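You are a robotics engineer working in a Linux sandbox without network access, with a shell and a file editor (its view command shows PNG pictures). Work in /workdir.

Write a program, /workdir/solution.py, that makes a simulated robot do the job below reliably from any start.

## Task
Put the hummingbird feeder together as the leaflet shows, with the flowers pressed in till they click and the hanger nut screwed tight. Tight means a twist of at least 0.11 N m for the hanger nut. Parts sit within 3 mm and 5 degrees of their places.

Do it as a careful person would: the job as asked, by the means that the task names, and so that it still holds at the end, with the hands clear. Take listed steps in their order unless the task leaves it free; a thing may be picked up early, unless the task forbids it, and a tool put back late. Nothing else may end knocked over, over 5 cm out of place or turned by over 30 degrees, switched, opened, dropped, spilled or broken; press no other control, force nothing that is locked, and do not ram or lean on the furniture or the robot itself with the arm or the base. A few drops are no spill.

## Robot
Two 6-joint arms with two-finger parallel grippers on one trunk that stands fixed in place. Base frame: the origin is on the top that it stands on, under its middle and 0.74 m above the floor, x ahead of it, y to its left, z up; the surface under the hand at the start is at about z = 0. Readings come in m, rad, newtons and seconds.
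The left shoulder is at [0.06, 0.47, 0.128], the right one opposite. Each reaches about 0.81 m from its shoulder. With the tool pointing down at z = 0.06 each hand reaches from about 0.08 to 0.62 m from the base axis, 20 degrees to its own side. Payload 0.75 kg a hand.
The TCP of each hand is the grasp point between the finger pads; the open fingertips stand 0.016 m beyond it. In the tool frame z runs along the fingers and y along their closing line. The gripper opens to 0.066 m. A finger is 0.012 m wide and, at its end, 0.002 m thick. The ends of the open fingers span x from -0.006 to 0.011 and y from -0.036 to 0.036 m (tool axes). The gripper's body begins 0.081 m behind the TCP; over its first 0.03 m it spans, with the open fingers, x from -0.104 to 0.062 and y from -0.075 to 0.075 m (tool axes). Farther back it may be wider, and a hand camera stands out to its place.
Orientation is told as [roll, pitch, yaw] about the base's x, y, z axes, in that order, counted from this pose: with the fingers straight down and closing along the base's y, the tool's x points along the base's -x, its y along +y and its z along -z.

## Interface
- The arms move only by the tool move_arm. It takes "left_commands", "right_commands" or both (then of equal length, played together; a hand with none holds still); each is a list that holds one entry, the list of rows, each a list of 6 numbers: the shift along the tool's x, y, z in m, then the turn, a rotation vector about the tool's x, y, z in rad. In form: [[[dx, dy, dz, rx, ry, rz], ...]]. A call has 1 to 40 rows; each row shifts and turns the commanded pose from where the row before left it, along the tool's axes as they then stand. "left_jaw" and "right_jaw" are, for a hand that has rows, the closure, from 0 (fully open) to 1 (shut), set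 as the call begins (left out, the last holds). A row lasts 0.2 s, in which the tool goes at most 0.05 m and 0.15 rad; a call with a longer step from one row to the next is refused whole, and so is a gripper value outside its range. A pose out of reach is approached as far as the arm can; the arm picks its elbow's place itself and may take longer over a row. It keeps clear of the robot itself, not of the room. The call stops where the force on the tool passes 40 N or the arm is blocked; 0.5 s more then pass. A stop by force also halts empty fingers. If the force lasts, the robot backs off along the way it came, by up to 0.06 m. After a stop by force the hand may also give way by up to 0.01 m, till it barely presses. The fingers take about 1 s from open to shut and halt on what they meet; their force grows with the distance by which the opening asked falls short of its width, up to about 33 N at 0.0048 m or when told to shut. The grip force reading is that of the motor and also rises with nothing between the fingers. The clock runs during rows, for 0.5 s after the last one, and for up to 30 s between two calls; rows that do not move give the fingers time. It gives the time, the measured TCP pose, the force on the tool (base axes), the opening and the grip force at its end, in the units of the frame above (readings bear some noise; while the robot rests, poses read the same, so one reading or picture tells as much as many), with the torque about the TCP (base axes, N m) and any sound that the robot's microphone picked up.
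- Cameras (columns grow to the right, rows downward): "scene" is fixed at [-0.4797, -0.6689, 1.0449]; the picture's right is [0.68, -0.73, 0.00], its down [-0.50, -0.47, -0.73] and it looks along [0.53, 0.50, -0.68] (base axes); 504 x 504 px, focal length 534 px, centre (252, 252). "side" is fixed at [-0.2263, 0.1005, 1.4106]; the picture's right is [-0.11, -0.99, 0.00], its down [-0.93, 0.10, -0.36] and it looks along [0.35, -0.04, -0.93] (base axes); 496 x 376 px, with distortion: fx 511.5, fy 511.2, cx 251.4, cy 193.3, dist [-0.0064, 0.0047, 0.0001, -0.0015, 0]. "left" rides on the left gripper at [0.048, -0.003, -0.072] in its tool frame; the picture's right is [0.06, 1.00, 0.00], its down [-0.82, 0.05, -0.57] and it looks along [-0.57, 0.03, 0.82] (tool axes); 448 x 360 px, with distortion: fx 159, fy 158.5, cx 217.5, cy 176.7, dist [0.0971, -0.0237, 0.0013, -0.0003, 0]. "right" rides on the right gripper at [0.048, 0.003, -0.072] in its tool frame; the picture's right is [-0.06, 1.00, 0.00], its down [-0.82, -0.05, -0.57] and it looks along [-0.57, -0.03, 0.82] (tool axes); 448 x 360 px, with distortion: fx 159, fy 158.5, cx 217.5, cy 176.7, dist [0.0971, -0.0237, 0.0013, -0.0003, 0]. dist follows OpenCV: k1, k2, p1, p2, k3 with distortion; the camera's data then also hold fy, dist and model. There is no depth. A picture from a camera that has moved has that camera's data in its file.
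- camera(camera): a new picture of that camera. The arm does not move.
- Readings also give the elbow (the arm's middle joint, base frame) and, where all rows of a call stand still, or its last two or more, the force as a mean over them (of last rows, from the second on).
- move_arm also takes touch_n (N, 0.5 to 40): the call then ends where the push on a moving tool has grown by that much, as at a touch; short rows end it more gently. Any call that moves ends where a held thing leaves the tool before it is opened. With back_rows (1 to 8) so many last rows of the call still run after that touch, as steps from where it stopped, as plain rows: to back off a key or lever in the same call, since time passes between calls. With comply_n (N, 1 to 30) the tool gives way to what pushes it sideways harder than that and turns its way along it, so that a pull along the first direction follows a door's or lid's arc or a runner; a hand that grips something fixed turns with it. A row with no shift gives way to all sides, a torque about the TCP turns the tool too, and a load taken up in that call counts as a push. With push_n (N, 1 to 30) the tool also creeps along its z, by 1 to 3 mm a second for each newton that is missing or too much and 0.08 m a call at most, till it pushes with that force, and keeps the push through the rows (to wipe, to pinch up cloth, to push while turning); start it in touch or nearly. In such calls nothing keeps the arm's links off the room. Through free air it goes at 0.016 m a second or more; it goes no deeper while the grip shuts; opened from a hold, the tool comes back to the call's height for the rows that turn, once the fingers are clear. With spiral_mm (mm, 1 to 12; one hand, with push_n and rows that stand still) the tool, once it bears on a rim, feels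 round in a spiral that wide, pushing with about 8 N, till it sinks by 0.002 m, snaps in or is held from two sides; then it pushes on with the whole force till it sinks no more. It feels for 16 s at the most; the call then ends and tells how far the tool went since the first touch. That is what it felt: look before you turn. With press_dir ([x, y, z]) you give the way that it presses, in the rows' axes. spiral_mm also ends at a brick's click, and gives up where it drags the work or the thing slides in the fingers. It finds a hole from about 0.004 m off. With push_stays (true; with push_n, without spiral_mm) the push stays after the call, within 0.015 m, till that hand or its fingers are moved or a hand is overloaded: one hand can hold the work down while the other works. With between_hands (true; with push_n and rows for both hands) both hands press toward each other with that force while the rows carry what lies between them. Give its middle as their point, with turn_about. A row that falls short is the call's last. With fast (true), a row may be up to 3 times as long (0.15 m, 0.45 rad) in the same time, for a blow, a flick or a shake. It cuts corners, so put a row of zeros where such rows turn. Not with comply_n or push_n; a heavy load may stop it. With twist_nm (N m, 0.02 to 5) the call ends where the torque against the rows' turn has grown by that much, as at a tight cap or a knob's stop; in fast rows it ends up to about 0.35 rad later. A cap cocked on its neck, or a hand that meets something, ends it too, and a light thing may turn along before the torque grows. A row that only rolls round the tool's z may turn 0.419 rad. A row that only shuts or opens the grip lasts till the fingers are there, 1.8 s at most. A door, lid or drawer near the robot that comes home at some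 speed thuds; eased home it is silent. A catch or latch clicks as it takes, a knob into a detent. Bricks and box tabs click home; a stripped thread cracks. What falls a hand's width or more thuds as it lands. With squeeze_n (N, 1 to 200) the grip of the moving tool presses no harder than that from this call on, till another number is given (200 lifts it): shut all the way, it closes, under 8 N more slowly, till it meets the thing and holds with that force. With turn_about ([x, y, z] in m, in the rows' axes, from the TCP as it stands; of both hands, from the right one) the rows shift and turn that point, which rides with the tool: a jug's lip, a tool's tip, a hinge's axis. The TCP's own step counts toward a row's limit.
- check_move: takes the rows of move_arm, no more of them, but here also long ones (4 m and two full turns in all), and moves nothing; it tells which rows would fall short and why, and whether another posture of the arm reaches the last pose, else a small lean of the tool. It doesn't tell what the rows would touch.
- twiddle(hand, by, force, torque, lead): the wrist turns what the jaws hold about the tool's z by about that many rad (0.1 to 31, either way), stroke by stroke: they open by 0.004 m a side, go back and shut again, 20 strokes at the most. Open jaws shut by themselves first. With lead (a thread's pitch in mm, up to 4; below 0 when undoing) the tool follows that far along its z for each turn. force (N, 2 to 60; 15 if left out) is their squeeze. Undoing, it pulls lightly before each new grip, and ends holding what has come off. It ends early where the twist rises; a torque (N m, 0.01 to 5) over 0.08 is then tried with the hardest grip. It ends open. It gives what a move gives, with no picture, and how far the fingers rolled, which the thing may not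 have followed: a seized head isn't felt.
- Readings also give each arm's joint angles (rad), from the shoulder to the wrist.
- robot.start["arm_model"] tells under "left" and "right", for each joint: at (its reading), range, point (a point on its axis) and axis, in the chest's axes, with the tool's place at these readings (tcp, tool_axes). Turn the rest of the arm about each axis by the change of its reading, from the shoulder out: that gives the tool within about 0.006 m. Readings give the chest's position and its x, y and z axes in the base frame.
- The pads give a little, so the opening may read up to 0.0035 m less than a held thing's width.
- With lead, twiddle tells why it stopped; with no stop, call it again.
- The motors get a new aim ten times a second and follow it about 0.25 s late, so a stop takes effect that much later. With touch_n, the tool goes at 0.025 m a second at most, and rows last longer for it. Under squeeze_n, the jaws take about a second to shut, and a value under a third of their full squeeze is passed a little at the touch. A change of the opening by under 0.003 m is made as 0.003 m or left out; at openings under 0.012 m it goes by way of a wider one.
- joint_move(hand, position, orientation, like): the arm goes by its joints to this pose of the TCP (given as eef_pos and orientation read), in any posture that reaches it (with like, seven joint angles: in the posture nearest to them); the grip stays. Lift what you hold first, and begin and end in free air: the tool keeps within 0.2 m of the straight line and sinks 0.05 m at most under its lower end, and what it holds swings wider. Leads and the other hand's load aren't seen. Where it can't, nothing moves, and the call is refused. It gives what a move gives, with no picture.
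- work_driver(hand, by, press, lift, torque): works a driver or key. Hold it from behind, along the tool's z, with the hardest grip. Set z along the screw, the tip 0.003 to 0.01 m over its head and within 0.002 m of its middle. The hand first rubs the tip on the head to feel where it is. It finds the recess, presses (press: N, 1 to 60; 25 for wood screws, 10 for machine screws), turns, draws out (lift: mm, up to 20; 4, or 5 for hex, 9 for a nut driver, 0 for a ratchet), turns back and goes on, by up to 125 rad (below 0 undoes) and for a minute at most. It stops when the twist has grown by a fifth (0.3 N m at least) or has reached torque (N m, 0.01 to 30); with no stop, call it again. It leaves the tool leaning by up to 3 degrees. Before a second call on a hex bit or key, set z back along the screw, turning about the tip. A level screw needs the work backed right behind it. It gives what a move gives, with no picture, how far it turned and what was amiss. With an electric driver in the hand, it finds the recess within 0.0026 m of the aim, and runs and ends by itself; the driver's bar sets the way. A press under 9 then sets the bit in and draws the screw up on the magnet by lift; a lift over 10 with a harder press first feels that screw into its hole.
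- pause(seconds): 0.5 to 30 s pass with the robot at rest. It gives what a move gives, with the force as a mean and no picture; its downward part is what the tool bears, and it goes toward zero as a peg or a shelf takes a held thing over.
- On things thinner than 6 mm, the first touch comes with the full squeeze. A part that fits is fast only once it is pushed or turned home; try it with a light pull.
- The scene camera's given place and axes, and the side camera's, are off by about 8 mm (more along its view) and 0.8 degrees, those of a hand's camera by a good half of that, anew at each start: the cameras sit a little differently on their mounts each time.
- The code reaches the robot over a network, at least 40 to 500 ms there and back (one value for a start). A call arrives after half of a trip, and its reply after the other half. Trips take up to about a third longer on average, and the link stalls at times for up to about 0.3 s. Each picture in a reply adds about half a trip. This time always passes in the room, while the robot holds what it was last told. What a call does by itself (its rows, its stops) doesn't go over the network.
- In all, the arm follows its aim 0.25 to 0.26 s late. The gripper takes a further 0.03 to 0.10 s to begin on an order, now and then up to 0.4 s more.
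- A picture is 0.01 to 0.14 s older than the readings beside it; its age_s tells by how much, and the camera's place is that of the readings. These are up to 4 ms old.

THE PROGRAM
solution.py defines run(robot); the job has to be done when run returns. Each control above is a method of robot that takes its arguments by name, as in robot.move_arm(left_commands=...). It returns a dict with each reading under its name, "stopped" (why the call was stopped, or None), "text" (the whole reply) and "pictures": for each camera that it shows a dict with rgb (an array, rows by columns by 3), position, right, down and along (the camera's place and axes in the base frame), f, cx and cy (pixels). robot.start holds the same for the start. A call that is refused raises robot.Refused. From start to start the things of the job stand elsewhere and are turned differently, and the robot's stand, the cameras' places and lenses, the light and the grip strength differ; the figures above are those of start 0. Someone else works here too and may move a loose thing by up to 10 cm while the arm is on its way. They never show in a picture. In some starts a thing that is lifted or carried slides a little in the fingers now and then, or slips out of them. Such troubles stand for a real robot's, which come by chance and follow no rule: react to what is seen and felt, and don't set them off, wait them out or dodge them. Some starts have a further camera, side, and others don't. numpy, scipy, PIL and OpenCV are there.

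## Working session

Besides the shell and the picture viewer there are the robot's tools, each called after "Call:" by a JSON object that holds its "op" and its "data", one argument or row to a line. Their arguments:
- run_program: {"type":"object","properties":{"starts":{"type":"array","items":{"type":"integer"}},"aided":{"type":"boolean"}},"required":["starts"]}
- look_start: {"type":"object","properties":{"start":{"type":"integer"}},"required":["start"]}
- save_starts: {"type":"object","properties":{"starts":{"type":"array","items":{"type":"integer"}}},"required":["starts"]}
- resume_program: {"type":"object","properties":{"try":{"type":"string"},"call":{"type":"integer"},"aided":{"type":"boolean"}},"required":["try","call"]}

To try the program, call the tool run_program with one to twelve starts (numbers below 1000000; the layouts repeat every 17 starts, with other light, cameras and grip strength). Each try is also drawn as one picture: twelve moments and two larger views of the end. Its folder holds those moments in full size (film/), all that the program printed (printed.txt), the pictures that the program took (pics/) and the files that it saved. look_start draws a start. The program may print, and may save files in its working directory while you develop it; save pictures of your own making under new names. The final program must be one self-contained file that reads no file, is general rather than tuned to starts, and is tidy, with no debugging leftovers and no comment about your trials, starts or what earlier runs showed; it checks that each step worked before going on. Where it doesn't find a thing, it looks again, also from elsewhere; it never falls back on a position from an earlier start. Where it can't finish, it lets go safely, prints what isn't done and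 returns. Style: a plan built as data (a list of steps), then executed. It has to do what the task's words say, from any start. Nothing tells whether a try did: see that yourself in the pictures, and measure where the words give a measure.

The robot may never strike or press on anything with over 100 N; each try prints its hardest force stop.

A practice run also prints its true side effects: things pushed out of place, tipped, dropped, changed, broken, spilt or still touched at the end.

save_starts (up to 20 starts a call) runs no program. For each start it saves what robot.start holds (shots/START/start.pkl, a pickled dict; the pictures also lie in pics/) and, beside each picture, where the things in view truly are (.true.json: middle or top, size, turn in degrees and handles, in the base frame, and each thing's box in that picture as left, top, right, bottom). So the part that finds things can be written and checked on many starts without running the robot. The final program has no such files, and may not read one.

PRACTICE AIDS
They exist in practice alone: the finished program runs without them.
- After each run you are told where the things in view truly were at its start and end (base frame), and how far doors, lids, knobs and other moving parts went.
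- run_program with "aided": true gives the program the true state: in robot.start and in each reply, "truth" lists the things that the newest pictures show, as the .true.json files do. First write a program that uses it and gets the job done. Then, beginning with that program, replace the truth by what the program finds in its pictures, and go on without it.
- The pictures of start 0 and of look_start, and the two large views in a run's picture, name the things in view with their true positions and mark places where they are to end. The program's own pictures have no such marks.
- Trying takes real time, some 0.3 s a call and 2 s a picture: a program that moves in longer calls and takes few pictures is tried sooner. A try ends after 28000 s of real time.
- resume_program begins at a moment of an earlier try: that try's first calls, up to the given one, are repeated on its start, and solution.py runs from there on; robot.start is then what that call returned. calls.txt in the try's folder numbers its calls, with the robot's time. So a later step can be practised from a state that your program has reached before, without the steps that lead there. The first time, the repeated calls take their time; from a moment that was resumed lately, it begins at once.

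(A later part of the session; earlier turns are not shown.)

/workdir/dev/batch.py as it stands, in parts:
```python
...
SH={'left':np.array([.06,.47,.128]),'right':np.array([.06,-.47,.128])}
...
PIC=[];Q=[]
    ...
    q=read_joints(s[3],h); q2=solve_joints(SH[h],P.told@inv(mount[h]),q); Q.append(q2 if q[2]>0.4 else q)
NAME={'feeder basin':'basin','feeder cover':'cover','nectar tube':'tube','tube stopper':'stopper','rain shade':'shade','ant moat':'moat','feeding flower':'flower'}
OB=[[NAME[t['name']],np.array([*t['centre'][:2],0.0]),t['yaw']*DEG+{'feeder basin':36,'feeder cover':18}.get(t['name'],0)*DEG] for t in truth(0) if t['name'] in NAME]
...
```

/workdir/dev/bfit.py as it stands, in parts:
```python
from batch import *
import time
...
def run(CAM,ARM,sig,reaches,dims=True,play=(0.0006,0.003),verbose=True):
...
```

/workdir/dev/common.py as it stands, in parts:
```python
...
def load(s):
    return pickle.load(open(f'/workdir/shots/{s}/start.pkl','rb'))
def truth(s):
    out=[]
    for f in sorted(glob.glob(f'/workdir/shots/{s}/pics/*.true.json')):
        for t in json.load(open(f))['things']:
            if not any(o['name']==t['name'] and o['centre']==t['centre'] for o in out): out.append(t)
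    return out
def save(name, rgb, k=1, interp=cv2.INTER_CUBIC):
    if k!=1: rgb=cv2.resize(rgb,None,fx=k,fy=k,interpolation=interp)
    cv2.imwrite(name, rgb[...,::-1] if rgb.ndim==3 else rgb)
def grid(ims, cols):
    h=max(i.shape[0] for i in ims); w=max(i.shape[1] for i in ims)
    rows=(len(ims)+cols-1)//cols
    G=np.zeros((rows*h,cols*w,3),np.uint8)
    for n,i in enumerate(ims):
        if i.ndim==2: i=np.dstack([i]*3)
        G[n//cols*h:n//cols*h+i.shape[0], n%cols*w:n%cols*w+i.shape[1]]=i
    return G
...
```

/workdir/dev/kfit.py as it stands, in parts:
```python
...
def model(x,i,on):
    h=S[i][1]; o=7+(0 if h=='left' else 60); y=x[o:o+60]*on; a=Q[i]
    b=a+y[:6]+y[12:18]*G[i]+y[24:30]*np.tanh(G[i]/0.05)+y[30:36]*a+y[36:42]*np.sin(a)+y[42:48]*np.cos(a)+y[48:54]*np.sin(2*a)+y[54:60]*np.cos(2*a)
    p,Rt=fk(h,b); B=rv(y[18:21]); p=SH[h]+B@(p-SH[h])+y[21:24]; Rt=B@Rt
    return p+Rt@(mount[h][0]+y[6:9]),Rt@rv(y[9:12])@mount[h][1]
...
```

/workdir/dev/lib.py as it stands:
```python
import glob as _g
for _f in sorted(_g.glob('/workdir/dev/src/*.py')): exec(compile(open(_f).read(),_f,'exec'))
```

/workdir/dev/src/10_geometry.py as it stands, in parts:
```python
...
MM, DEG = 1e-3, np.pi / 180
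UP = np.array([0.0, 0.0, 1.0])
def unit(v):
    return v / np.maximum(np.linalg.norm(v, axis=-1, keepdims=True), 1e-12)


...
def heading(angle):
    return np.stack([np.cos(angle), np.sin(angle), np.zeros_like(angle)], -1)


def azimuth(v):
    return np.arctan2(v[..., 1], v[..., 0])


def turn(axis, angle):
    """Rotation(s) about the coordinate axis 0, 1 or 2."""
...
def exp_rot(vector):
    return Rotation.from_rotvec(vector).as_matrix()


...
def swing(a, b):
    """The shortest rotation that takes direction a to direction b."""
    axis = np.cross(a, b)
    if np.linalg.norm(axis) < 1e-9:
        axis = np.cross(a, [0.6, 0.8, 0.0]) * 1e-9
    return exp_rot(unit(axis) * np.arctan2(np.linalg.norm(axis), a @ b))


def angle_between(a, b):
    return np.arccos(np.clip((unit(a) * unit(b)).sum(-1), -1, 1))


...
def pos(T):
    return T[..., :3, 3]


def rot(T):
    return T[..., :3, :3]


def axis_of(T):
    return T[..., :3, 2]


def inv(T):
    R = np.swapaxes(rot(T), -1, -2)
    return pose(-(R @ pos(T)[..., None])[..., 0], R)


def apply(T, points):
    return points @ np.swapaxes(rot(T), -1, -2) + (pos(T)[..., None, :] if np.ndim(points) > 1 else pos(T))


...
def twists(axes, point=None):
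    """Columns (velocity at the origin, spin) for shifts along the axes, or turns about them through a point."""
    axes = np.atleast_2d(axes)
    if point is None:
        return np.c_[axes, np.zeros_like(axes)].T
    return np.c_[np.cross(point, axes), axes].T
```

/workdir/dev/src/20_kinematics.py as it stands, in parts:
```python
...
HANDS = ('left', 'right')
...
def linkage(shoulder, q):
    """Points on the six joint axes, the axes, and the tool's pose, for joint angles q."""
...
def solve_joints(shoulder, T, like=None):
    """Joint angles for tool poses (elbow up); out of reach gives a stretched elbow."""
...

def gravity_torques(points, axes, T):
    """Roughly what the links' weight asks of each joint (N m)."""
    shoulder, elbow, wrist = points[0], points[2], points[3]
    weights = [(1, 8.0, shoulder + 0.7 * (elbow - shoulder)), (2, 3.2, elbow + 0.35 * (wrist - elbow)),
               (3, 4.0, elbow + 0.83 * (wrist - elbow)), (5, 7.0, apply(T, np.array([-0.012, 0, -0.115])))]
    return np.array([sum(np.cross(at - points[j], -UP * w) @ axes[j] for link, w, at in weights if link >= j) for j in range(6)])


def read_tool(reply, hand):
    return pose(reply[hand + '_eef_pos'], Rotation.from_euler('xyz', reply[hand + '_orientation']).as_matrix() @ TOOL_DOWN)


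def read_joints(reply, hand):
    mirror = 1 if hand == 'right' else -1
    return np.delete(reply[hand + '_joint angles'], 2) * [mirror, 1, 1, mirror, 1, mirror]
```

```bash
cd /workdir/dev; cat > t3.py <<'EOF'
from common import *
exec(open('lib.py').read())
L=pickle.load(open('/workdir/runs/004_start0/log.pkl','rb'))
C=[l for l in L if l[0]=='cmd']
base=C[0][2]
for j in range(6):
    seq=C[1+j*17:1+j*17+17]
    print('joint',j); print(' cmd ',' '.join('%6.1f'%((c[2][j]-base[j])*1e3) for c in seq)); print(' meas',' '.join('%6.1f'%((c[3][j]-base[j])*1e3) for c in seq))
    print(' jrd ',' '.join('%6.1f'%((read_joints(c[4],'right')[j]-base[j])*1e3) for c in seq))
seq=C[1+5*17:1+5*17+16]
for c in seq: print(c[4]['right_eef_pos'],c[4]['right_orientation'],c[4]['right_joint angles'],c[4]['right_force'],c[4]['left_eef_pos'],c[4]['time'])
EOF
python3 t3.py
```

```text
joint 0
 cmd    30.0   32.0   34.0   36.0   32.0   28.0   24.0   20.0   16.0   12.0    8.0    6.0    4.0   14.0   24.0   34.0    0.0
 meas   25.8   28.6   29.2   32.3   32.8   32.8   31.6   27.3   25.9   24.6   23.6   17.3   11.9   10.4   17.5   27.5    3.2
 jrd    25.3   27.3   29.3   32.3   32.3   32.3   30.3   27.3   25.3   25.3   22.3   16.3   11.3   11.3   16.3   27.3    2.3
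joint 1
 cmd    30.0   32.0   34.0   36.0   32.0   28.0   24.0   20.0   16.0   12.0    8.0    6.0    4.0   14.0   24.0   34.0    0.0
 meas   17.0   18.2   19.4   22.3   23.2   23.9   23.4   22.9   22.7   18.3   14.7   11.9   11.8   11.7   10.8   19.6    7.5
 jrd    16.0   19.0   19.0   24.0   24.0   24.0   24.0   24.0   23.0   17.0   14.0   12.0   12.0   12.0   12.0   21.0    7.0
joint 2
 cmd    30.0   32.0   34.0   36.0   32.0   28.0   24.0   20.0   16.0   12.0    8.0    6.0    4.0   14.0   24.0   34.0    0.0
 meas   22.7   30.0   32.4   32.9   33.0   32.7   30.4   30.2   29.5   18.8   18.3   18.2   17.2   17.0   20.6   30.1    8.1
 jrd    22.6   29.6   30.6   32.6   32.6   32.6   29.6   29.6   29.6   18.6   16.6   16.6   15.6   15.6   20.6   29.6    8.6
joint 3
 cmd    30.0   32.0   34.0   36.0   32.0   28.0   24.0   20.0   16.0   12.0    8.0    6.0    4.0   14.0   24.0   34.0    0.0
 meas   31.4   34.0   35.5   39.0   39.0   39.1   29.9   30.1   30.2   21.1   21.1   11.7   11.6   11.4   25.3   29.0    7.3
 jrd    31.8   33.8   33.8   38.8   38.8   38.8   30.8   30.8   30.8   19.8   19.8   10.8    9.8   12.8   26.8   28.8    5.8
joint 4
 cmd    30.0   32.0   34.0   36.0   32.0   28.0   24.0   20.0   16.0   12.0    8.0    6.0    4.0   14.0   24.0   34.0    0.0
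 meas   22.6   27.2   27.2   30.9   28.9   29.2   22.8   20.7   20.7   14.6   14.6   15.0    3.8    7.1   18.4   31.3    4.3
 jrd    24.8   27.8   27.8   33.8   31.8   31.8   22.8   20.8   20.8   13.8   13.8   13.8    3.8    6.8   19.8   31.8    6.8
joint 5
 cmd    30.0   32.0   34.0   36.0   32.0   28.0   24.0   20.0   16.0   12.0    8.0    6.0    4.0   14.0   24.0   34.0    0.0
 meas   19.8   18.7   18.7   28.4   28.4   28.4   28.4   21.9   18.9   13.6   13.6    2.2    2.1    9.1    7.1   21.1   -0.1
 jrd    18.0   18.0   18.0   27.0   29.0   29.0   29.0   20.0   18.0   13.0   13.0    3.0    3.0    6.0    8.0   22.0   -3.0
[0.3289, -0.2007, 0.1499] [0.01, -0.297, 0.776] [0.782, -0.077, 0.0, 1.955, 0.01, 0.967, -0.002] [-1.7, -1.2, -0.5] [0.3555, 0.2188, 0.2156] 69.0
[0.3289, -0.2006, 0.1501] [0.01, -0.298, 0.777] [0.782, -0.077, 0.0, 1.955, 0.01, 0.967, -0.002] [-1.8, -1.0, 0.2] [0.3555, 0.2188, 0.2156] 69.7
[0.3289, -0.2006, 0.1502] [0.01, -0.298, 0.777] [0.782, -0.077, 0.0, 1.955, 0.01, 0.967, -0.002] [-1.3, -0.4, -0.2] [0.3555, 0.2188, 0.2157] 70.8
[0.3292, -0.2002, 0.1504] [0.014, -0.3, 0.766] [0.782, -0.077, 0.0, 1.955, 0.012, 0.963, 0.007] [0.1, -0.6, -0.9] [0.3555, 0.2188, 0.2157] 71.5
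[0.3295, -0.1999, 0.1506] [0.014, -0.304, 0.766] [0.782, -0.077, 0.0, 1.955, 0.01, 0.962, 0.009] [0.4, 1.4, 1.4] [0.3555, 0.2188, 0.2157] 72.3
[0.3295, -0.1999, 0.1506] [0.014, -0.304, 0.766] [0.782, -0.077, 0.0, 1.955, 0.01, 0.962, 0.009] [1.4, 1.8, 0.1] [0.3555, 0.2188, 0.2157] 73.1
[0.3295, -0.1999, 0.1505] [0.014, -0.304, 0.766] [0.782, -0.077, 0.0, 1.955, 0.01, 0.962, 0.009] [1.3, 1.5, 0.6] [0.3555, 0.2188, 0.2157] 73.8
[0.3289, -0.2004, 0.15] [0.012, -0.298, 0.773] [0.782, -0.079, 0.0, 1.955, 0.012, 0.965, 0.0] [-0.2, 0.0, -1.7] [0.3555, 0.2188, 0.2158] 74.6
[0.3292, -0.2002, 0.1501] [0.012, -0.302, 0.775] [0.782, -0.079, 0.0, 1.955, 0.012, 0.963, -0.002] [2.4, 1.0, 0.6] [0.3555, 0.2188, 0.2158] 75.4
[0.3295, -0.1998, 0.1504] [0.011, -0.304, 0.78] [0.782, -0.079, 0.0, 1.957, 0.012, 0.962, -0.007] [2.2, 2.9, 0.8] [0.3555, 0.2188, 0.2158] 76.2
[0.3295, -0.1998, 0.1504] [0.011, -0.304, 0.78] [0.782, -0.079, 0.0, 1.957, 0.012, 0.962, -0.007] [0.3, 1.9, 0.1] [0.3555, 0.2188, 0.2158] 77.0
[0.3286, -0.2004, 0.1502] [0.009, -0.298, 0.791] [0.782, -0.079, 0.0, 1.957, 0.014, 0.965, -0.017] [-2.1, -0.1, 0.0] [0.3555, 0.2188, 0.2158] 77.9
[0.3289, -0.2001, 0.1504] [0.009, -0.302, 0.791] [0.782, -0.079, 0.0, 1.957, 0.014, 0.963, -0.017] [-0.3, 0.6, 0.3] [0.3555, 0.2188, 0.2158] 78.7
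[0.3299, -0.1996, 0.1508] [0.007, -0.307, 0.787] [0.782, -0.079, 0.0, 1.957, 0.01, 0.958, -0.014] [0.8, 0.3, 0.7] [0.3555, 0.2188, 0.2159] 79.5
[0.3294, -0.1992, 0.1507] [0.011, -0.306, 0.786] [0.782, -0.079, 0.0, 1.957, 0.016, 0.958, -0.012] [0.7, 0.4, -0.3] [0.3555, 0.2188, 0.2159] 80.3
[0.3295, -0.1995, 0.1506] [0.016, -0.304, 0.77] [0.782, -0.079, 0.0, 1.957, 0.014, 0.96, 0.002] [-0.7, -0.4, -0.2] [0.3555, 0.2188, 0.2159] 81.0
```

```bash
cd /workdir/dev; cat > t3.py <<'EOF'
from bfit import *
print(load(0)['arm_model']['right']); print([k for k in load(0)])
for s in range(0,37,2):
    r=load(s); 
    e=[ (pos(linkage(SH[h],read_joints(r,h))[2])-r[h+'_eef_pos'])*1e3 for h in SH]
    T={t['name']:t for t in truth(s)}
    print(s,r['chest position'],np.round(e,1).ravel(),r['left_eef_pos'],r['right_eef_pos'],T['leaflet']['centre'][:2],T['leaflet']['yaw'],T['flower rack']['yaw'] if 'flower rack' in T else None)
for i in list(range(0,103,4)):
    P=PIC[i]; t=P.rgb[:110].reshape(-1,3); ok=(t.max(1)>60)&(t[:,0]>1.1*t[:,1])&(t[:,0]<1.6*t[:,1])&(t[:,1]>1.15*t[:,2])&(t[:,1]<1.8*t[:,2]); print(i,np.median(t[ok],0),np.round(P.rgb.mean()),P.rgb[215:225,20:30].mean((0,1)).round(),end=' | ')
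EOF
python3 t3.py
```

```text
{'at': [0.91665, 0.36268, 0.0, 0.99711, 0.00017, 1.8031, 0.90635], 'range': [[-3.05433, 3.05433], [-1.81514, 1.22173], [0.0, 0.0], [0.03491, 3.10669], [-3.05433, 3.05433], [-1.8326, 2.19911], [-3.05433, 3.05433]], 'point': [[0.06, -0.47, -0.048], [0.06, -0.47, 0.0], [0.06, -0.47, 0.0], [0.1587, -0.3413, 0.2594], [0.2777, -0.1862, 0.3012], [0.3372, -0.1086, 0.3222], [0.3358, -0.1103, 0.2175]], 'axis': [[0.0, 0.0, 1.0], [-0.7935, 0.6085, 0.0], [0.0, 0.0, 0.0], [-0.7935, 0.6085, 0.0], [0.595, 0.776, 0.2093], [-0.7936, 0.6085, 0.0001], [-0.0132, -0.017, -0.9998]], 'slides': [False, False, False, False, False, False, False], 'tcp': [0.3346, -0.1119, 0.1225], 'tool_axes': [[-0.9999, -0.0094, 0.0125], [-0.0096, 0.9998, -0.0168], [-0.0124, -0.017, -0.9998]]}
['stopped', 'text', 'time', 'left_eef_pos', 'left_orientation', 'left_force', 'left_ft_torque', 'left_grip_width', 'left_grip_force', 'left_joint angles', 'left_elbow', 'right_eef_pos', 'right_orientation', 'right_force', 'right_ft_torque', 'right_grip_width', 'right_grip_force', 'right_joint angles', 'right_elbow', 'chest position', 'chest axes', 'pictures', 'arm_model']
0 [-0.0001, 0.0002, 0.1279] [ 0.   0.1 -0.1  0.1 -0.3  0. ] [0.3556, 0.2189, 0.2158] [0.3347, -0.1118, 0.2504] [0.628, 0.24] -93.0 -90.0
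2 [-0.0002, -0.0001, 0.1281] [-0.2 -0.   0.3 -0.3  0.  -0. ] [0.2867, 0.0216, 0.2142] [0.3495, -0.2751, 0.2175] [0.595, 0.149] -87.0 -90.0
4 [0.0001, 0.0002, 0.128] [ 0.2  0.2  0.3 -0.1  0.1 -0.3] [0.3481, 0.0547, 0.2136] [0.2963, -0.2966, 0.2972] [0.539, 0.147] -88.0 -99.0
6 [0.0001, -0.0001, 0.128] [-0.3 -0.2 -0.2 -0.5  0.1 -0.2] [0.3417, 0.0882, 0.2488] [0.318, -0.1516, 0.2152] [0.496, 0.145] -91.0 -90.0
8 [0.0, 0.0001, 0.128] [ 0.1 -0.3 -0.2 -0.1  0.1  0.3] [0.3756, 0.182, 0.2148] [0.3185, -0.1517, 0.253] [0.64, 0.293] -89.0 -70.0
10 [-0.0, -0.0001, 0.1278] [ 0.  -0.   0.3 -0.3  0.  -0.5] [0.36, 0.2116, 0.2154] [0.2792, -0.0673, 0.2647] [0.63, 0.159] -92.0 -90.0
12 [-0.0, -0.0001, 0.128] [ 0.1  0.1  0.4  0.3 -0.3  0. ] [0.3481, 0.2316, 0.2171] [0.3455, -0.0649, 0.2147] [0.637, 0.261] -89.0 -90.0
14 [-0.0001, 0.0002, 0.128] [-0.5 -0.1  0.1  0.  -0.1  0.3] [0.3182, 0.1539, 0.2677] [0.2742, -0.0877, 0.2569] [0.601, 0.264] -102.0 -90.0
16 [0.0001, -0.0001, 0.1281] [-0.2  0.1  0.3  0.1 -0.1  0.2] [0.2714, 0.2281, 0.3081] [0.2868, -0.0176, 0.2142] [0.629, 0.3] -92.0 -90.0
18 [0.0, -0.0001, 0.1281] [-0.7 -0.4 -0.4 -0.1 -0.3 -0.6] [0.3499, 0.0422, 0.2135] [0.3705, -0.2499, 0.2158] [0.657, 0.032] -91.0 -89.0
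20 [0.0002, -0.0001, 0.1279] [ 0.   0.3  0.1 -0.3  0.3  0.4] [0.3497, 0.0433, 0.213] [0.3037, -0.2887, 0.3101] [0.651, 0.09] -87.0 -90.0
22 [0.0002, 0.0, 0.128] [-0.2 -0.2 -0.1 -0.4 -0.5  0.2] [0.3289, 0.1267, 0.2151] [0.314, -0.1633, 0.2887] [0.619, 0.239] -83.0 -90.0
24 [-0.0, -0.0001, 0.1281] [-0.  -0.3  0.6  0.2 -0.1  0.3] [0.2839, 0.2123, 0.3034] [0.3325, -0.1147, 0.2144] [0.644, 0.142] -88.0 -75.0
26 [-0.0, -0.0001, 0.1281] [-0.2 -0.7 -0.2 -0.2 -0.3  0.3] [0.3216, 0.2682, 0.2663] [0.347, -0.0532, 0.2133] [0.657, 0.338] -89.0 -102.0
28 [0.0, 0.0001, 0.128] [-0.1 -0.2 -0.1  0.1  0.1  0.3] [0.3624, 0.2072, 0.2153] [0.329, -0.1236, 0.2145] [0.624, 0.231] -86.0 -89.0
30 [-0.0, 0.0001, 0.1282] [-0.4 -0.2 -0.3 -0.2  0.2  0.6] [0.2868, 0.0119, 0.2135] [0.3357, -0.2501, 0.2796] [0.56, 0.065] -89.0 -90.0
32 [0.0001, -0.0002, 0.1281] [-0.5  0.2  0.2  0.4 -0.1 -0.1] [0.302, 0.2897, 0.3098] [0.2867, -0.0138, 0.2135] [0.613, 0.328] -89.0 -90.0
34 [0.0, -0.0001, 0.128] [-0.5 -0.5 -0.4 -0.  -0.   0. ] [0.363, 0.2068, 0.2154] [0.34, -0.0913, 0.2143] [0.628, 0.24] -93.0 -90.0
36 [-0.0001, 0.0001, 0.128] [-0.3  0.1 -0.3  0.1 -0.  -0.3] [0.2874, 0.0077, 0.2141] [0.3362, -0.3455, 0.3025] [0.595, 0.149] -87.0 -90.0
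0 [135. 117.  99.] 105.0 [35. 39. 46.] | 4 [149. 130. 109.] 103.0 [33. 35. 39.] | 8 [182. 139.  98.] 98.0 [24. 20. 20.] | 12 [190. 147. 103.] 112.0 [32. 30. 28.] | 16 [167. 142. 107.] 116.0 [25. 25. 23.] | 20 [115.  98.  78.] 96.0 [18. 20. 22.] | 24 [150. 129.  98.] 87.0 [17. 19. 17.] | 28 [130. 108.  84.] 97.0 [16. 18. 20.] | 32 [195. 151. 108.] 109.0 [36. 29. 23.] | 36 [190. 149. 106.] 110.0 [28. 27. 27.] | 40 [199. 159. 115.] 112.0 [26. 25. 23.] | 44 [188. 147. 106.] 103.0 [37. 39. 43.] | 48 [188. 147. 105.] 93.0 [20. 19. 15.] | 52 [198. 160. 118.] 106.0 [30. 28. 26.] | 56 [202. 159. 114.] 103.0 [29. 30. 29.] | 60 [197. 150. 105.] 99.0 [34. 31. 30.] | 64 [202. 157. 113.] 110.0 [29. 29. 29.] | 68 [156. 135. 104.] 93.0 [23. 26. 26.] | 72 [153. 127.  96.] 105.0 [36. 40. 41.] | 76 [157. 132. 100.] 95.0 [19. 17. 15.] | 80 [154. 132. 100.] 106.0 [17. 13. 10.] | 84 [160. 136. 103.] 103.0 [25. 26. 28.] | 88 [157. 133. 100.] 102.0 [35. 39. 43.] | 92 [133. 108.  81.] 97.0 [17. 20. 23.] | 96 [169. 143. 107.] 106.0 [24. 29. 30.] | 100 [179. 156. 119.] 104.0 [31. 35. 37.] | 
```

```bash
cd /workdir/dev; cat > src/00_head.py <<'EOF'
"""Assembles a hummingbird feeder with two arms and their hand cameras.

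Models of the parts are fitted to the hand cameras' pictures. One Kalman filter holds the parts' poses together with
the arms' errors, so every look also calibrates the arms. Grasps and paths are searched for against that model.
"""

from dataclasses import dataclass
from itertools import product

import cv2
import numpy as np
from scipy.spatial.transform import Rotation

EOF
cat >> src/10_geometry.py <<'EOF'


def nudged(T, by):
    """A pose shifted by the first three numbers and turned about its own origin by the last three."""
    return pose(pos(T) + by[:3], exp_rot(by[3:]) @ rot(T))


def nudges(frame, point):
    """Twists for shifts along a frame's axes and turns about them through a point."""
    return np.c_[twists(rot(frame).T), twists(rot(frame).T, point)]


def spread(shift, spin, axes=np.eye(3)):
    """Covariance of a nudge, from its deviations along and about the given axes."""
    both = np.kron(np.eye(2), axes)
    return both @ np.diag(np.r_[np.broadcast_to(shift, 3), np.broadcast_to(spin, 3)] ** 2) @ both.T


def facing(z):
    """Some axes whose z is the given direction."""
    return swing(UP, unit(z))


EOF
python3 - <<'EOF'
import re
s=open('src/20_kinematics.py').read()
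a=s.index('def gravity_torques'); b=s.index('def read_tool')
open('src/20_kinematics.py','w').write(s[:a]+s[b:]+'\n\n')
open('grav.py','w').write(s[a:b])
EOF
sed -i "s#^from batch import \*#from batch import *\nexec(open('grav.py').read())#" bfit.py
cat > src/29_shapes_head.py <<'EOF'
# ---------------------------------------------------------------- the parts

FIFTH = 2 * np.pi / 5
RED, YELLOW, GREEN, BLUE, WHITE, CLEAR, BRASS = range(7)
OUTLINE, HOLE, STEP, CREASE = range(4)
GRID, GRID_REACH = 0.5 * MM, 0.08


EOF
cat > src/30_shapes_core.py <<'EOF'
class Shape:
    """A part as a union of solids of revolution about its z, with round marks and straight bars; sizes are in mm."""

    def __init__(self, colour, solids, marks=(), bars=(), loose=(), rests=(), five=False):
        self.colour, self.five = colour, five
        faces, corners = [], []
        for centre, profile, hue in solids:
            profile = np.array(profile, float) * MM
            first = len(faces)
            for k, a in enumerate(profile):
                faces.append((*np.multiply(centre, MM), *a, *profile[(k + 1) % len(profile)], hue))
                corners.append((first + (k - 1) % len(profile), first + k))
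        faces, self.corners = np.array(faces), np.array(corners)
        self.centre, self.a, self.b, self.hue = faces[:, :2], faces[:, 2:4], faces[:, 4:6], faces[:, 6].astype(int)
        self.length = np.linalg.norm(self.b - self.a, axis=1)
        self.run = unit(self.b - self.a)
        self.normal = self.run[:, ::-1] * [1, -1]
        self.marks, self.bars = marks, np.array(bars, float).reshape(-1, 7) * MM
        self.loose = np.array(loose, float).reshape(-1, 2) * MM
        self.rests = [turn(1, tilt * DEG) @ turn(2, FIFTH / 2 * (tilt > 0)) for tilt in rests]
        swept = [np.array(profile, float) * MM + np.outer([r > 0 for r, _ in profile], [np.linalg.norm(centre) * MM, 0])
                 for centre, profile, _ in solids] + [self.loose] * (len(loose) > 0)
        self.radius, self.height = np.concatenate(swept).max(0)
        self.middle = UP * min(self.height / 2, 0.045)
        around = heading(np.arange(20) * np.pi / 10)
        rims = [np.r_[c, z] + r * around for c, (r, z) in zip(self.centre, self.a)]
        self.hull = np.concatenate(rims + [UP * z + r * around for r, z in self.loose])
        self.size = np.linalg.norm(self.hull - self.middle, axis=1).max()
        inside = np.zeros((int((self.height + 2 * GRID_REACH) / GRID), int((self.radius + GRID_REACH) / GRID)), np.uint8)
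        for profile in swept:
            cv2.fillPoly(inside, [np.int32(np.round((profile + [0, GRID_REACH]) / GRID))], 1)
        self.field = GRID * np.subtract(*(cv2.distanceTransform(m, cv2.DIST_L2, 0) for m in (1 - inside, inside)))

    def distance(self, X):
        """Signed distance of points from the part, as if it were spun about its axis."""
        row = np.clip((X[..., 2] + GRID_REACH) / GRID + 0.5, 0, len(self.field) - 1).astype(int)
        column = np.minimum(np.hypot(X[..., 0], X[..., 1]) / GRID + 0.5, self.field.shape[1] - 1).astype(int)
        return self.field[row, column]

    def resting(self, place, R):
        """The pose in which the part, turned by R, lies on the table with its middle over a place."""
        return pose(np.r_[place[:2] - (R @ self.middle)[:2], -(self.hull @ R[2]).min()], R)

    def cast(self, eye, rays):
        """Distance along each unit ray from the eye to the surface (inf for a miss)."""
        o = eye[:2] - self.centre
        nr, nz = self.normal.T
        h, dz = (self.normal * self.a).sum(1) - nz * eye[2], rays[:, 2:]
        A = nr ** 2 * (1 - dz ** 2) - (nz * dz) ** 2
        B = nr ** 2 * (rays[:, :2] @ o.T) + h * nz * dz
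        D = B * B - A * (nr ** 2 * (o ** 2).sum(1) - h * h)
        root = np.sqrt(np.maximum(D, 0))
        A = np.where(np.abs(A) < 1e-12, 1e-12, A)
        best = np.full(len(rays), np.inf)
        for t in ((-B - root) / A, (-B + root) / A):
            r = np.hypot(o[:, 0] + t * rays[:, :1], o[:, 1] + t * rays[:, 1:2]) - self.a[:, 0]
            z = eye[2] + t * dz - self.a[:, 1]
            along = r * self.run[:, 0] + z * self.run[:, 1]
            hit = (t > 0) & (along >= 0) & (along <= self.length) & (np.abs(r * nr + z * nz) < 2e-5)
            best = np.minimum(best, np.where(hit, t, np.inf).min(1))
        return best

    def edges(self, eye, focal):
        """Edge points in view from the eye: place, outward direction, kind, hue and whether they show the spin."""
        pixel = np.linalg.norm(eye - self.middle) / focal
        spacing = max(2 * pixel, self.radius / 22)
        found = []

        def circle(centre, r, z):
            count = int(np.clip(2 * np.pi * r / spacing, 12, 140))
            out = heading(np.arange(count) * 2 * np.pi / count)
            return np.r_[centre, z] + out * r, out

        def add(P, tangent, hint, kind, hue, centre):
            rows = np.empty((len(P), 12))
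            rows[:, :3], rows[:, 3:6], rows[:, 6:9], rows[:, 9], rows[:, 10:] = P, tangent, hint, kind, (hue, np.any(centre))
            found.append(rows)

        for i, j in self.corners:
            (r, z), n, m = self.a[j], self.normal[i], self.normal[j]
            if r == 0 or n[0] * m[1] - n[1] * m[0] <= 0:
                continue
            P, out = circle(self.centre[j], r, z)
            back = unit(eye - P)
            front = [(out * back).sum(1) * v[0] + back[:, 2] * v[1] for v in (n, m)]
            contour = (front[0] > 0) != (front[1] > 0)
            keep = contour | ((np.minimum(*front) > 0.25) & (n @ m < 0.3))
            add(P[keep], out[keep][:, [1, 0, 2]] * [-1, 1, 0], out[keep] * (n + m)[0] + UP * (n + m)[1],
                np.where(contour, STEP, CREASE)[keep], self.hue[j], self.centre[j])
        for j in np.nonzero((self.normal[:, 0] > 0.05) & (self.length > 2 * pixel))[0]:
            o, (nr, nz) = eye[:2] - self.centre[j], self.normal[j]
            cosine = (nr * self.a[j, 0] - nz * (eye[2] - self.a[j, 1])) / (nr * np.linalg.norm(o) + 1e-9)
            count = int(self.length[j] / spacing) + 1
            rz = self.a[j] + np.outer((np.arange(count) + 0.5) / count, self.b[j] - self.a[j])
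            for sign in (-1, 1) if abs(cosine) < 1 else ():
                out = heading(azimuth(o) + sign * np.arccos(cosine))
                add(np.r_[self.centre[j], 0] + rz[:, :1] * out + rz[:, 1:] * UP, self.run[j, 0] * out + self.run[j, 1] * UP,
                    nr * out + nz * UP, STEP, self.hue[j], self.centre[j])
        for centre, r, z, kind, hue in self.marks:
            P, out = circle(np.multiply(centre, MM), r * MM, z * MM)
            if (eye[2] - z * MM) * (z - 0.5) > 0 and r * MM > 1.2 * pixel:
                add(P, out[:, [1, 0, 2]] * [-1, 1, 0], out, kind, hue, centre)
        for bar in self.bars:
            P = np.linspace(bar[:3], bar[3:6], 4)
            side = unit(np.cross(bar[3:6] - bar[:3], P - eye))
            for sign in (-1, 1):
                add(P + sign * side * bar[6], bar[3:6] - bar[:3], sign * side, STEP, self.colour, True)
        found = np.concatenate(found)
        P, (kind, hue, spun) = found[:, :3], found[:, 9:].T.astype(int)
        side = unit(np.cross(found[:, 3:6], P - eye))
        side *= np.where((side * found[:, 6:9]).sum(1) < 0, -1, 1)[:, None]
        depth = np.linalg.norm(P - eye, axis=1)
        near, far = (self.cast(eye, unit(P + side * (depth * px / focal)[:, None] - eye)) for px in (0.3, 2.0))
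        seen = (near > depth - 1.5 * MM) & (far > depth - 3 * MM - 3 * pixel)
        if len(self.loose):
            to_loop = UP * self.loose[:, 1].mean() - eye
            seen &= np.linalg.norm(np.cross(unit(P - eye), to_loop), axis=1) > self.loose[:, 0].max()
        kind = np.where((kind == STEP) & np.isinf(far), OUTLINE, kind)
        return P[seen], side[seen], kind[seen], hue[seen], spun[seen] > 0


def hoop(radius, z, thickness):
    """Profile of a round wire bent to a ring."""
    steps = (np.arange(12) + 0.5) * np.pi / 6
    return np.c_[radius + 1.02 * thickness * np.cos(steps), z + 1.02 * thickness * np.sin(steps)]


def fivefold(radius):
    return [radius * heading(k * FIFTH)[:2] for k in range(5)]


EOF
cat > src/31_shapes.py <<'EOF'
AXIS = (0, 0)
SHAPES = {
    'basin': Shape(RED, [
        (AXIS, [(0, 0), (66, 0), (67.4, 2.5), (67.7, 27.2), (64, 27), (64, 4), (7.7, 4), (7.7, 20), (5.5, 23), (0, 23)], RED),
        (AXIS, hoop(89.8, 17.1, 3.1), RED),
        (AXIS, [(0, 23), (2.8, 23), (2.8, 193.6), (2, 194.8), (0, 194.8)], BRASS)],
        bars=[(*a, 17.2, *b, 17.2, 2.9) for a, b in zip(fivefold(71), fivefold(84))], rests=[0], five=True),
    'cover': Shape(RED, [
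        (AXIS, [(3.85, 7.3), (58, 7.3), (58, 0), (63, 0), (63, 7.3), (68.7, 7.3), (68.5, 12.5), (28.1, 13), (27.8, 26.6),
                (26.2, 27), (26.2, 13), (3.85, 13)], RED)],
        marks=[(c, 4.25, 13, HOLE, RED) for c in fivefold(48)] + [(AXIS, 3.85, 13, HOLE, RED)], rests=[0, 180], five=True),
    'tube': Shape(CLEAR, [(AXIS, [(22, 0), (24.7, 0), (25.1, 85.2), (22, 85.2)], CLEAR)], rests=[0, 90]),
    'stopper': Shape(WHITE, [(AXIS, [(3.65, 0), (21.5, 0), (21.5, 7.5), (27, 7.5), (27.05, 17), (3.65, 17)], WHITE)],
                     marks=[(AXIS, 3.65, 17, HOLE, WHITE)], rests=[0, 180]),
    'shade': Shape(GREEN, [
        (AXIS, [(3.65, 15), (12, 15), (75.1, 0.6), (75.1, 3.1), (45, 13.6), (13.6, 21.5), (13.7, 41.1), (3.65, 41.1)], GREEN)],
        marks=[(AXIS, 3.65, 41.1, HOLE, GREEN)], rests=[0]),
    'moat': Shape(BLUE, [
        (AXIS, [(3.65, 0), (21.2, 0), (21.9, 19.3), (19, 19.3), (19, 3), (7.4, 3), (7.7, 22.1), (3.65, 22.1)], BLUE)],
        marks=[(AXIS, 3.65, 22.1, HOLE, BLUE)], rests=[0, 90, 180]),
    'flower': Shape(YELLOW, [(c, [(0, 16.8), (5.5, 16.8), (5.65, 24.4), (0, 24.4)], YELLOW) for c in fivefold(7.8)] + [
        (AXIS, [(0, 0), (2.5, 0), (3.5, 1.8), (3.5, 17), (5, 17), (5, 24.3), (0, 24.3)], YELLOW)],
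        marks=[(AXIS, 4.7, 24.6, OUTLINE, WHITE)], rests=[0, 60, 180, 90], five=True),
    'nut': Shape(BRASS, [(AXIS, [(0, 0), (13.8, 0), (13.9, 15), (10.5, 18.5), (0, 18.5)], BRASS)],
                 loose=[(0, 18), (7, 20), (10, 27), (7, 35), (0, 37)], rests=[90, 0]),
}


EOF
cat > src/40_picture.py <<'EOF'
# ---------------------------------------------------------------- pictures

TABLE_LOW, TABLE_HIGH = np.array([-0.08, -0.62]), np.array([0.7, 0.62])


def ramp(x, low, high):
    return np.clip((x - low) / (high - low), 0, 1)


def sample(image, uv):
    flat = np.ascontiguousarray(uv, np.float32).reshape(-1, uv.shape[-2], 2)
    out = cv2.remap(image, flat, None, cv2.INTER_LINEAR, borderMode=cv2.BORDER_REPLICATE)
    return out.reshape(uv.shape[:-1] + image.shape[2:])


def disc(size):
    return cv2.getStructuringElement(cv2.MORPH_ELLIPSE, (size, size))


def on_table(P):
    return ((P[..., :2] > TABLE_LOW) & (P[..., :2] < TABLE_HIGH)).all(-1)


def at_height(camera, rays, z):
    """Where rays in the camera's frame meet a level plane; those that miss it land far off."""
    rays = rays @ rot(camera).T
    return pos(camera) + rays * ((z - pos(camera)[2]) / np.minimum(rays[..., 2:], -1e-3))


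def told_pose(data):
    return pose(data['position'], Rotation.from_matrix(np.array([data['right'], data['down'], data['along']]).T).as_matrix())


class Lens:
    """A camera's optics, and the table's tint as that camera renders it."""

    def __init__(self, data):
        self.size = np.array(data['rgb'].shape[1::-1])
        self.focal = np.array([data['f'], data.get('fy', data['f'])], float)
        self.centre = np.array([data['cx'], data['cy']], float)
        self.dist = np.array(data.get('dist', np.zeros(5)), float)
        self.grid = self.rays(np.dstack(np.meshgrid(*(np.arange(0, n, 4) for n in self.size))))
        self.tints = []

    def project(self, X):
        """Pixels of points in the camera's frame; those outside the lens's field land far off."""
        x, y = (np.clip(X[..., k] / np.maximum(X[..., 2], 1e-6), -9, 9) for k in (0, 1))
        r2 = np.minimum(x * x + y * y, 3.6)
        k1, k2, p1, p2, k3 = self.dist
        gain = 1 + r2 * (k1 + r2 * (k2 + r2 * k3))
        bent = np.stack([x * gain + 2 * p1 * x * y + p2 * (r2 + 2 * x * x), y * gain + p1 * (r2 + 2 * y * y) + 2 * p2 * x * y], -1)
        return bent * self.focal + self.centre

    def slopes(self, X):
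        """How the pixels move with the points."""
        return np.stack([self.project(X + step) - self.project(X - step) for step in np.eye(3) * 1e-5], -1) / 2e-5

    def rays(self, uv):
        uv = np.asarray(uv, float)
        flat = np.concatenate([(uv - self.centre) / self.focal, np.ones(uv.shape[:-1] + (1,))], -1)
        for _ in range(10):
            flat[..., :2] += 0.85 * (uv - self.project(flat)) / self.focal
        return unit(flat)

    def inside(self, uv, margin=3):
        return ((uv >= margin) & (uv <= self.size - 1 - margin)).all(-1)


class Picture:
    """A picture with a map for each part colour, judged against the table's, and a map of what the robot hides."""

    def __init__(self, rgb, lens, camera):
        self.rgb, self.lens = rgb.astype(np.float32), lens
        soft = cv2.GaussianBlur(self.rgb, (0, 0), 0.6)
        wood = self.wood(soft, camera)
        r, g, b = np.moveaxis(np.log(soft * (np.mean(wood) / wood) + 0.07 * np.mean(wood)), -1, 0).astype(np.float32)
        warm, gold = r - g, g - b
        self.light = np.log(soft.mean(-1) / np.mean(wood) + 0.02).astype(np.float32)
        self.pale = -gold - warm
        lit = ramp(self.light, -2.2, -1.5)
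        self.maps = {
            RED: ramp(warm, 0.12, 0.5) * ramp(warm - gold, 0.1, 0.5) * lit,
            YELLOW: ramp(gold, 0.12, 0.5) * ramp(gold - warm, 0.05, 0.4) * lit,
            BRASS: ramp(gold, 0.08, 0.38) * ramp(gold + 0.5 * warm, 0.05, 0.3) * ramp(gold - 0.3 * warm, 0.0, 0.15) * lit,
            GREEN: ramp(-warm, 0.2, 0.45) * ramp(gold - 0.6 * warm, -0.02, 0.18) * lit,
            BLUE: ramp(-warm, 0.2, 0.45) * ramp(-gold, 0.35, 0.65),
            WHITE: ramp(self.pale, 0.15, 0.4) * ramp(self.light, -0.35, 0.1) * ramp(warm, -0.6, -0.45),
            CLEAR: ramp(self.pale, 0.05, 0.35) * ramp(self.light, -0.45, -0.05) * ramp(warm, -0.6, -0.45),
        }
        self.blocked = self.robot_mask()

    def wood(self, soft, camera):
        pixels = soft[::4, ::4][on_table(at_height(camera, self.lens.grid, 0.0))]
        pixels = pixels[(pixels.max(1) > 70) & (pixels.max(1) < 250)]
        tint = -np.diff(np.log(pixels + 1), axis=1)
        usual = np.median(self.lens.tints, 0) if self.lens.tints else np.array([0.22, 0.33])
        for window in (0.12, 0.08) if self.lens.tints else (0.3, 0.15, 0.08):
            alike = (np.abs(tint - usual) < window).all(1)
            if alike.sum() < 300:
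                return 130 * np.exp([usual[0], 0, -usual[1]])
            usual = np.median(tint[alike], 0)
        self.lens.tints.append(usual)
        return np.median(pixels[alike, 1]) * np.exp([usual[0], 0, -usual[1]])

    def robot_mask(self):
        """The robot is what is dark, without colour and reaches in from the picture's border."""
        r, g, b = np.moveaxis(cv2.GaussianBlur(self.rgb, (0, 0), 1.0), -1, 0)
        dark = (np.maximum.reduce([r, g, b]) < 64) & (b < 1.6 * r + 7) & (g < 1.35 * r + 7) & (r < 1.6 * g + 7) & (g < 2 * b + 7)
        labels = cv2.connectedComponents(cv2.morphologyEx(dark.astype(np.uint8), cv2.MORPH_OPEN, disc(5)))[1]
        rim = np.r_[labels[0], labels[-1], labels[:, 0], labels[:, -1]]
        return cv2.dilate(np.isin(labels, rim[rim > 0]).astype(np.uint8), disc(7)).astype(np.float32)

    def free(self, uv):
        return self.lens.inside(uv) & (sample(self.blocked, uv) < 0.3)

    def find_edges(self, uv, normal, kind, hue, reach):
        """How far along each normal the picture's edge lies, and how clear it is (0 where none is found)."""
        steps = np.arange(-2 * reach - 6, 2 * reach + 6.5) / 2
        line = uv[:, None] + normal[:, None] * steps[:, None]
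        side = normal[:, None, ::-1] * [0.8, -0.8]
        colour = (sample(self.rgb, line) + sample(self.rgb, line + side) + sample(self.rgb, line - side)) / 3
        slope = colour[:, 2:] - colour[:, :-2]
        strength = np.linalg.norm(slope, axis=-1)[:, 3:-3]
        contrast = strength / (np.linalg.norm(colour[:, 4:-4], axis=-1) + 40)
        inner, outer = np.zeros((2,) + strength.shape)
        for h in np.unique(hue):
            score = sample(self.maps[h], line[hue == h])
            inner[hue == h] = np.maximum.reduce([score[:, :-8], score[:, 1:-7], score[:, 2:-6]])
            outer[hue == h] = np.minimum(score[:, 7:-1], score[:, 8:])
        gate = np.select([kind[:, None] == OUTLINE, kind[:, None] == HOLE],
                         [ramp(inner - outer, 0.1, 0.6), (slope.sum(-1)[:, 3:-3] > 0) * ramp(outer, 0.05, 0.4)],
                         ramp(inner, 0.15, 0.5))
        steps = steps[5:-5]
        peak = (strength[:, 1:-1] >= strength[:, :-2]) & (strength[:, 1:-1] > strength[:, 2:])
        merit = (gate * ramp(contrast, 0.015, 0.14) * (1 + contrast))[:, 1:-1] * peak
        best = np.argmax(merit * np.exp(-0.5 * (steps / (0.6 * reach + 0.5)) ** 2), 1)
        rows = np.arange(len(uv))
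        before, at, after = (strength[rows, best + k] for k in range(3))
        offset = steps[best] + np.clip(0.25 * (before - after) / np.minimum(before - 2 * at + after, -1e-6), -0.25, 0.25)
        return offset, np.minimum(merit[rows, best], 1) * self.free(uv + normal * offset[:, None])


EOF
cat > src/45_match.py <<'EOF'
class Match:
    """A shape fitted to a picture's edges, from a guess of its pose in the camera's frame and that guess's covariance.

    `x` is the nudge of the guess that fits best; `H` and `g` are the picture's evidence on it in information form.
    `support` is the share of the outline that was found, `view` the share that could be seen at all.
    """

    def __init__(self, picture, shape, guess, prior, others=()):
        self.picture, self.shape, self.guess, self.prior, self.others = picture, shape, guess, prior, others
        self.x, self.H, self.g = np.zeros(6), np.zeros((6, 6)), np.zeros(6)
        self.support = self.spin_support = self.view = self.count = 0
        self.pixel = np.linalg.norm(apply(guess, shape.middle)) / picture.lens.focal[0]

    @property
    def pose(self):
        return nudged(self.guess, self.x)

    def lay_out(self):
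        """Picks the edge points that the camera should see; false if they are too few."""
        T, lens = self.pose, self.picture.lens
        X, side, kind, hue, spun = self.shape.edges(pos(inv(T)), lens.focal[0])
        telling = kind <= HOLE
        if telling.sum() < 6:
            return False
        C = apply(T, X)
        keep = self.picture.free(lens.project(C))
        depth = np.linalg.norm(C, axis=1)
        beside = unit(C + side @ rot(T).T * (1.5 * depth / lens.focal[0])[:, None])
        for other, at in self.others:
            near = keep & (np.linalg.norm(np.cross(beside, apply(at, other.middle)), axis=1) < other.size)
            if near.any():
                hit = other.cast(pos(inv(at)), beside[near] @ rot(at))
                keep[near] = hit > depth[near] - 3 * MM - 3 * self.pixel
                alike = np.isfinite(hit) & ((other.colour == self.shape.colour) | (self.shape.colour == CLEAR))
                kind[near] = np.where(alike & (kind[near] == OUTLINE), STEP, kind[near])
        self.view = keep[telling].mean()
        self.points, self.side, self.kind, self.hue, self.spun = (v[keep] for v in (X, side, kind, hue, spun))
        self.count = (self.kind <= HOLE).sum()
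        return self.count >= 8

    def linearise(self):
        T, lens = self.pose, self.picture.lens
        C, side = apply(T, self.points), self.side @ rot(T).T
        slopes = lens.slopes(C)
        normal = unit((slopes @ np.cross(side, C)[..., None])[:, ::-1, 0] * [1, -1])
        pull = (normal[:, None] @ slopes)[:, 0]
        sign = np.sign((pull * side).sum(1))[:, None]
        self.uv, self.normal = lens.project(C), normal * sign
        self.J = np.c_[pull, np.cross(C - pos(T), pull)] * sign

    def slide(self):
        """Finds the shape's colour by sliding its outline about; gives what is left of the covariance."""
        centre = apply(self.pose, self.shape.middle)
        slope = self.picture.lens.slopes(centre)
        J = np.c_[slope, np.cross(centre - pos(self.pose), slope)]
        S = J @ self.prior @ J.T + np.eye(2)
        reach = min(3.2 * np.sqrt(np.linalg.eigvalsh(S)[1]), 70)
        pick = np.nonzero((self.kind == OUTLINE) & (self.hue == self.shape.colour))[0]
        if reach < 5 or len(pick) < 8:
            return self.prior
        pick = pick[::len(pick) // 70 + 1]
        step = max(reach / 24, 1)
        shifts = np.dstack(np.meshgrid(*[np.arange(-reach, reach, step)] * 2)).reshape(-1, 2)
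        unlikely = (shifts @ np.linalg.inv(S) * shifts).sum(1)
        shifts, unlikely = shifts[unlikely < 11], unlikely[unlikely < 11]
        colour = cv2.GaussianBlur(self.picture.maps[self.shape.colour], (0, 0), 0.5 * step + 0.3)
        at, across = self.uv[pick] + shifts[:, None], self.normal[pick] * (1 + 0.5 * step)
        score = ((sample(colour, at - across) - sample(colour, at + across)) * self.picture.free(at)).mean(1)
        gain = self.prior @ J.T @ np.linalg.inv(S)
        self.x = gain @ shifts[np.argmax(score - 0.008 * unlikely)]
        return self.prior - gain @ J @ self.prior

    def measure(self, reach):
        self.linearise()
        self.offset, self.clear = self.picture.find_edges(self.uv, self.normal, self.kind, self.hue, reach)
        found = (self.clear > 0.25) & (np.abs(self.offset) < np.clip(0.7 * MM / self.pixel, 0.9, 1.5))
        self.support = found[self.kind <= HOLE].mean()
        self.spin_support = found[self.spun].sum() / max(self.spun.sum(), 8)

    def solve(self, reach):
        """One robust step; two further unknowns take up the blur's swelling of outlines and holes."""
        A = np.c_[self.J, self.kind == OUTLINE, self.kind == HOLE]
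        target, rest = self.offset + self.J @ self.x, self.offset
        trust = self.clear * np.where(self.kind <= HOLE, 1, 0.5) * min(1, 60 / len(A)) / 0.4 ** 2
        for scale in (reach, 0.4 * reach, 0.25 * reach):
            weight = trust / (1 + (rest / scale) ** 2)
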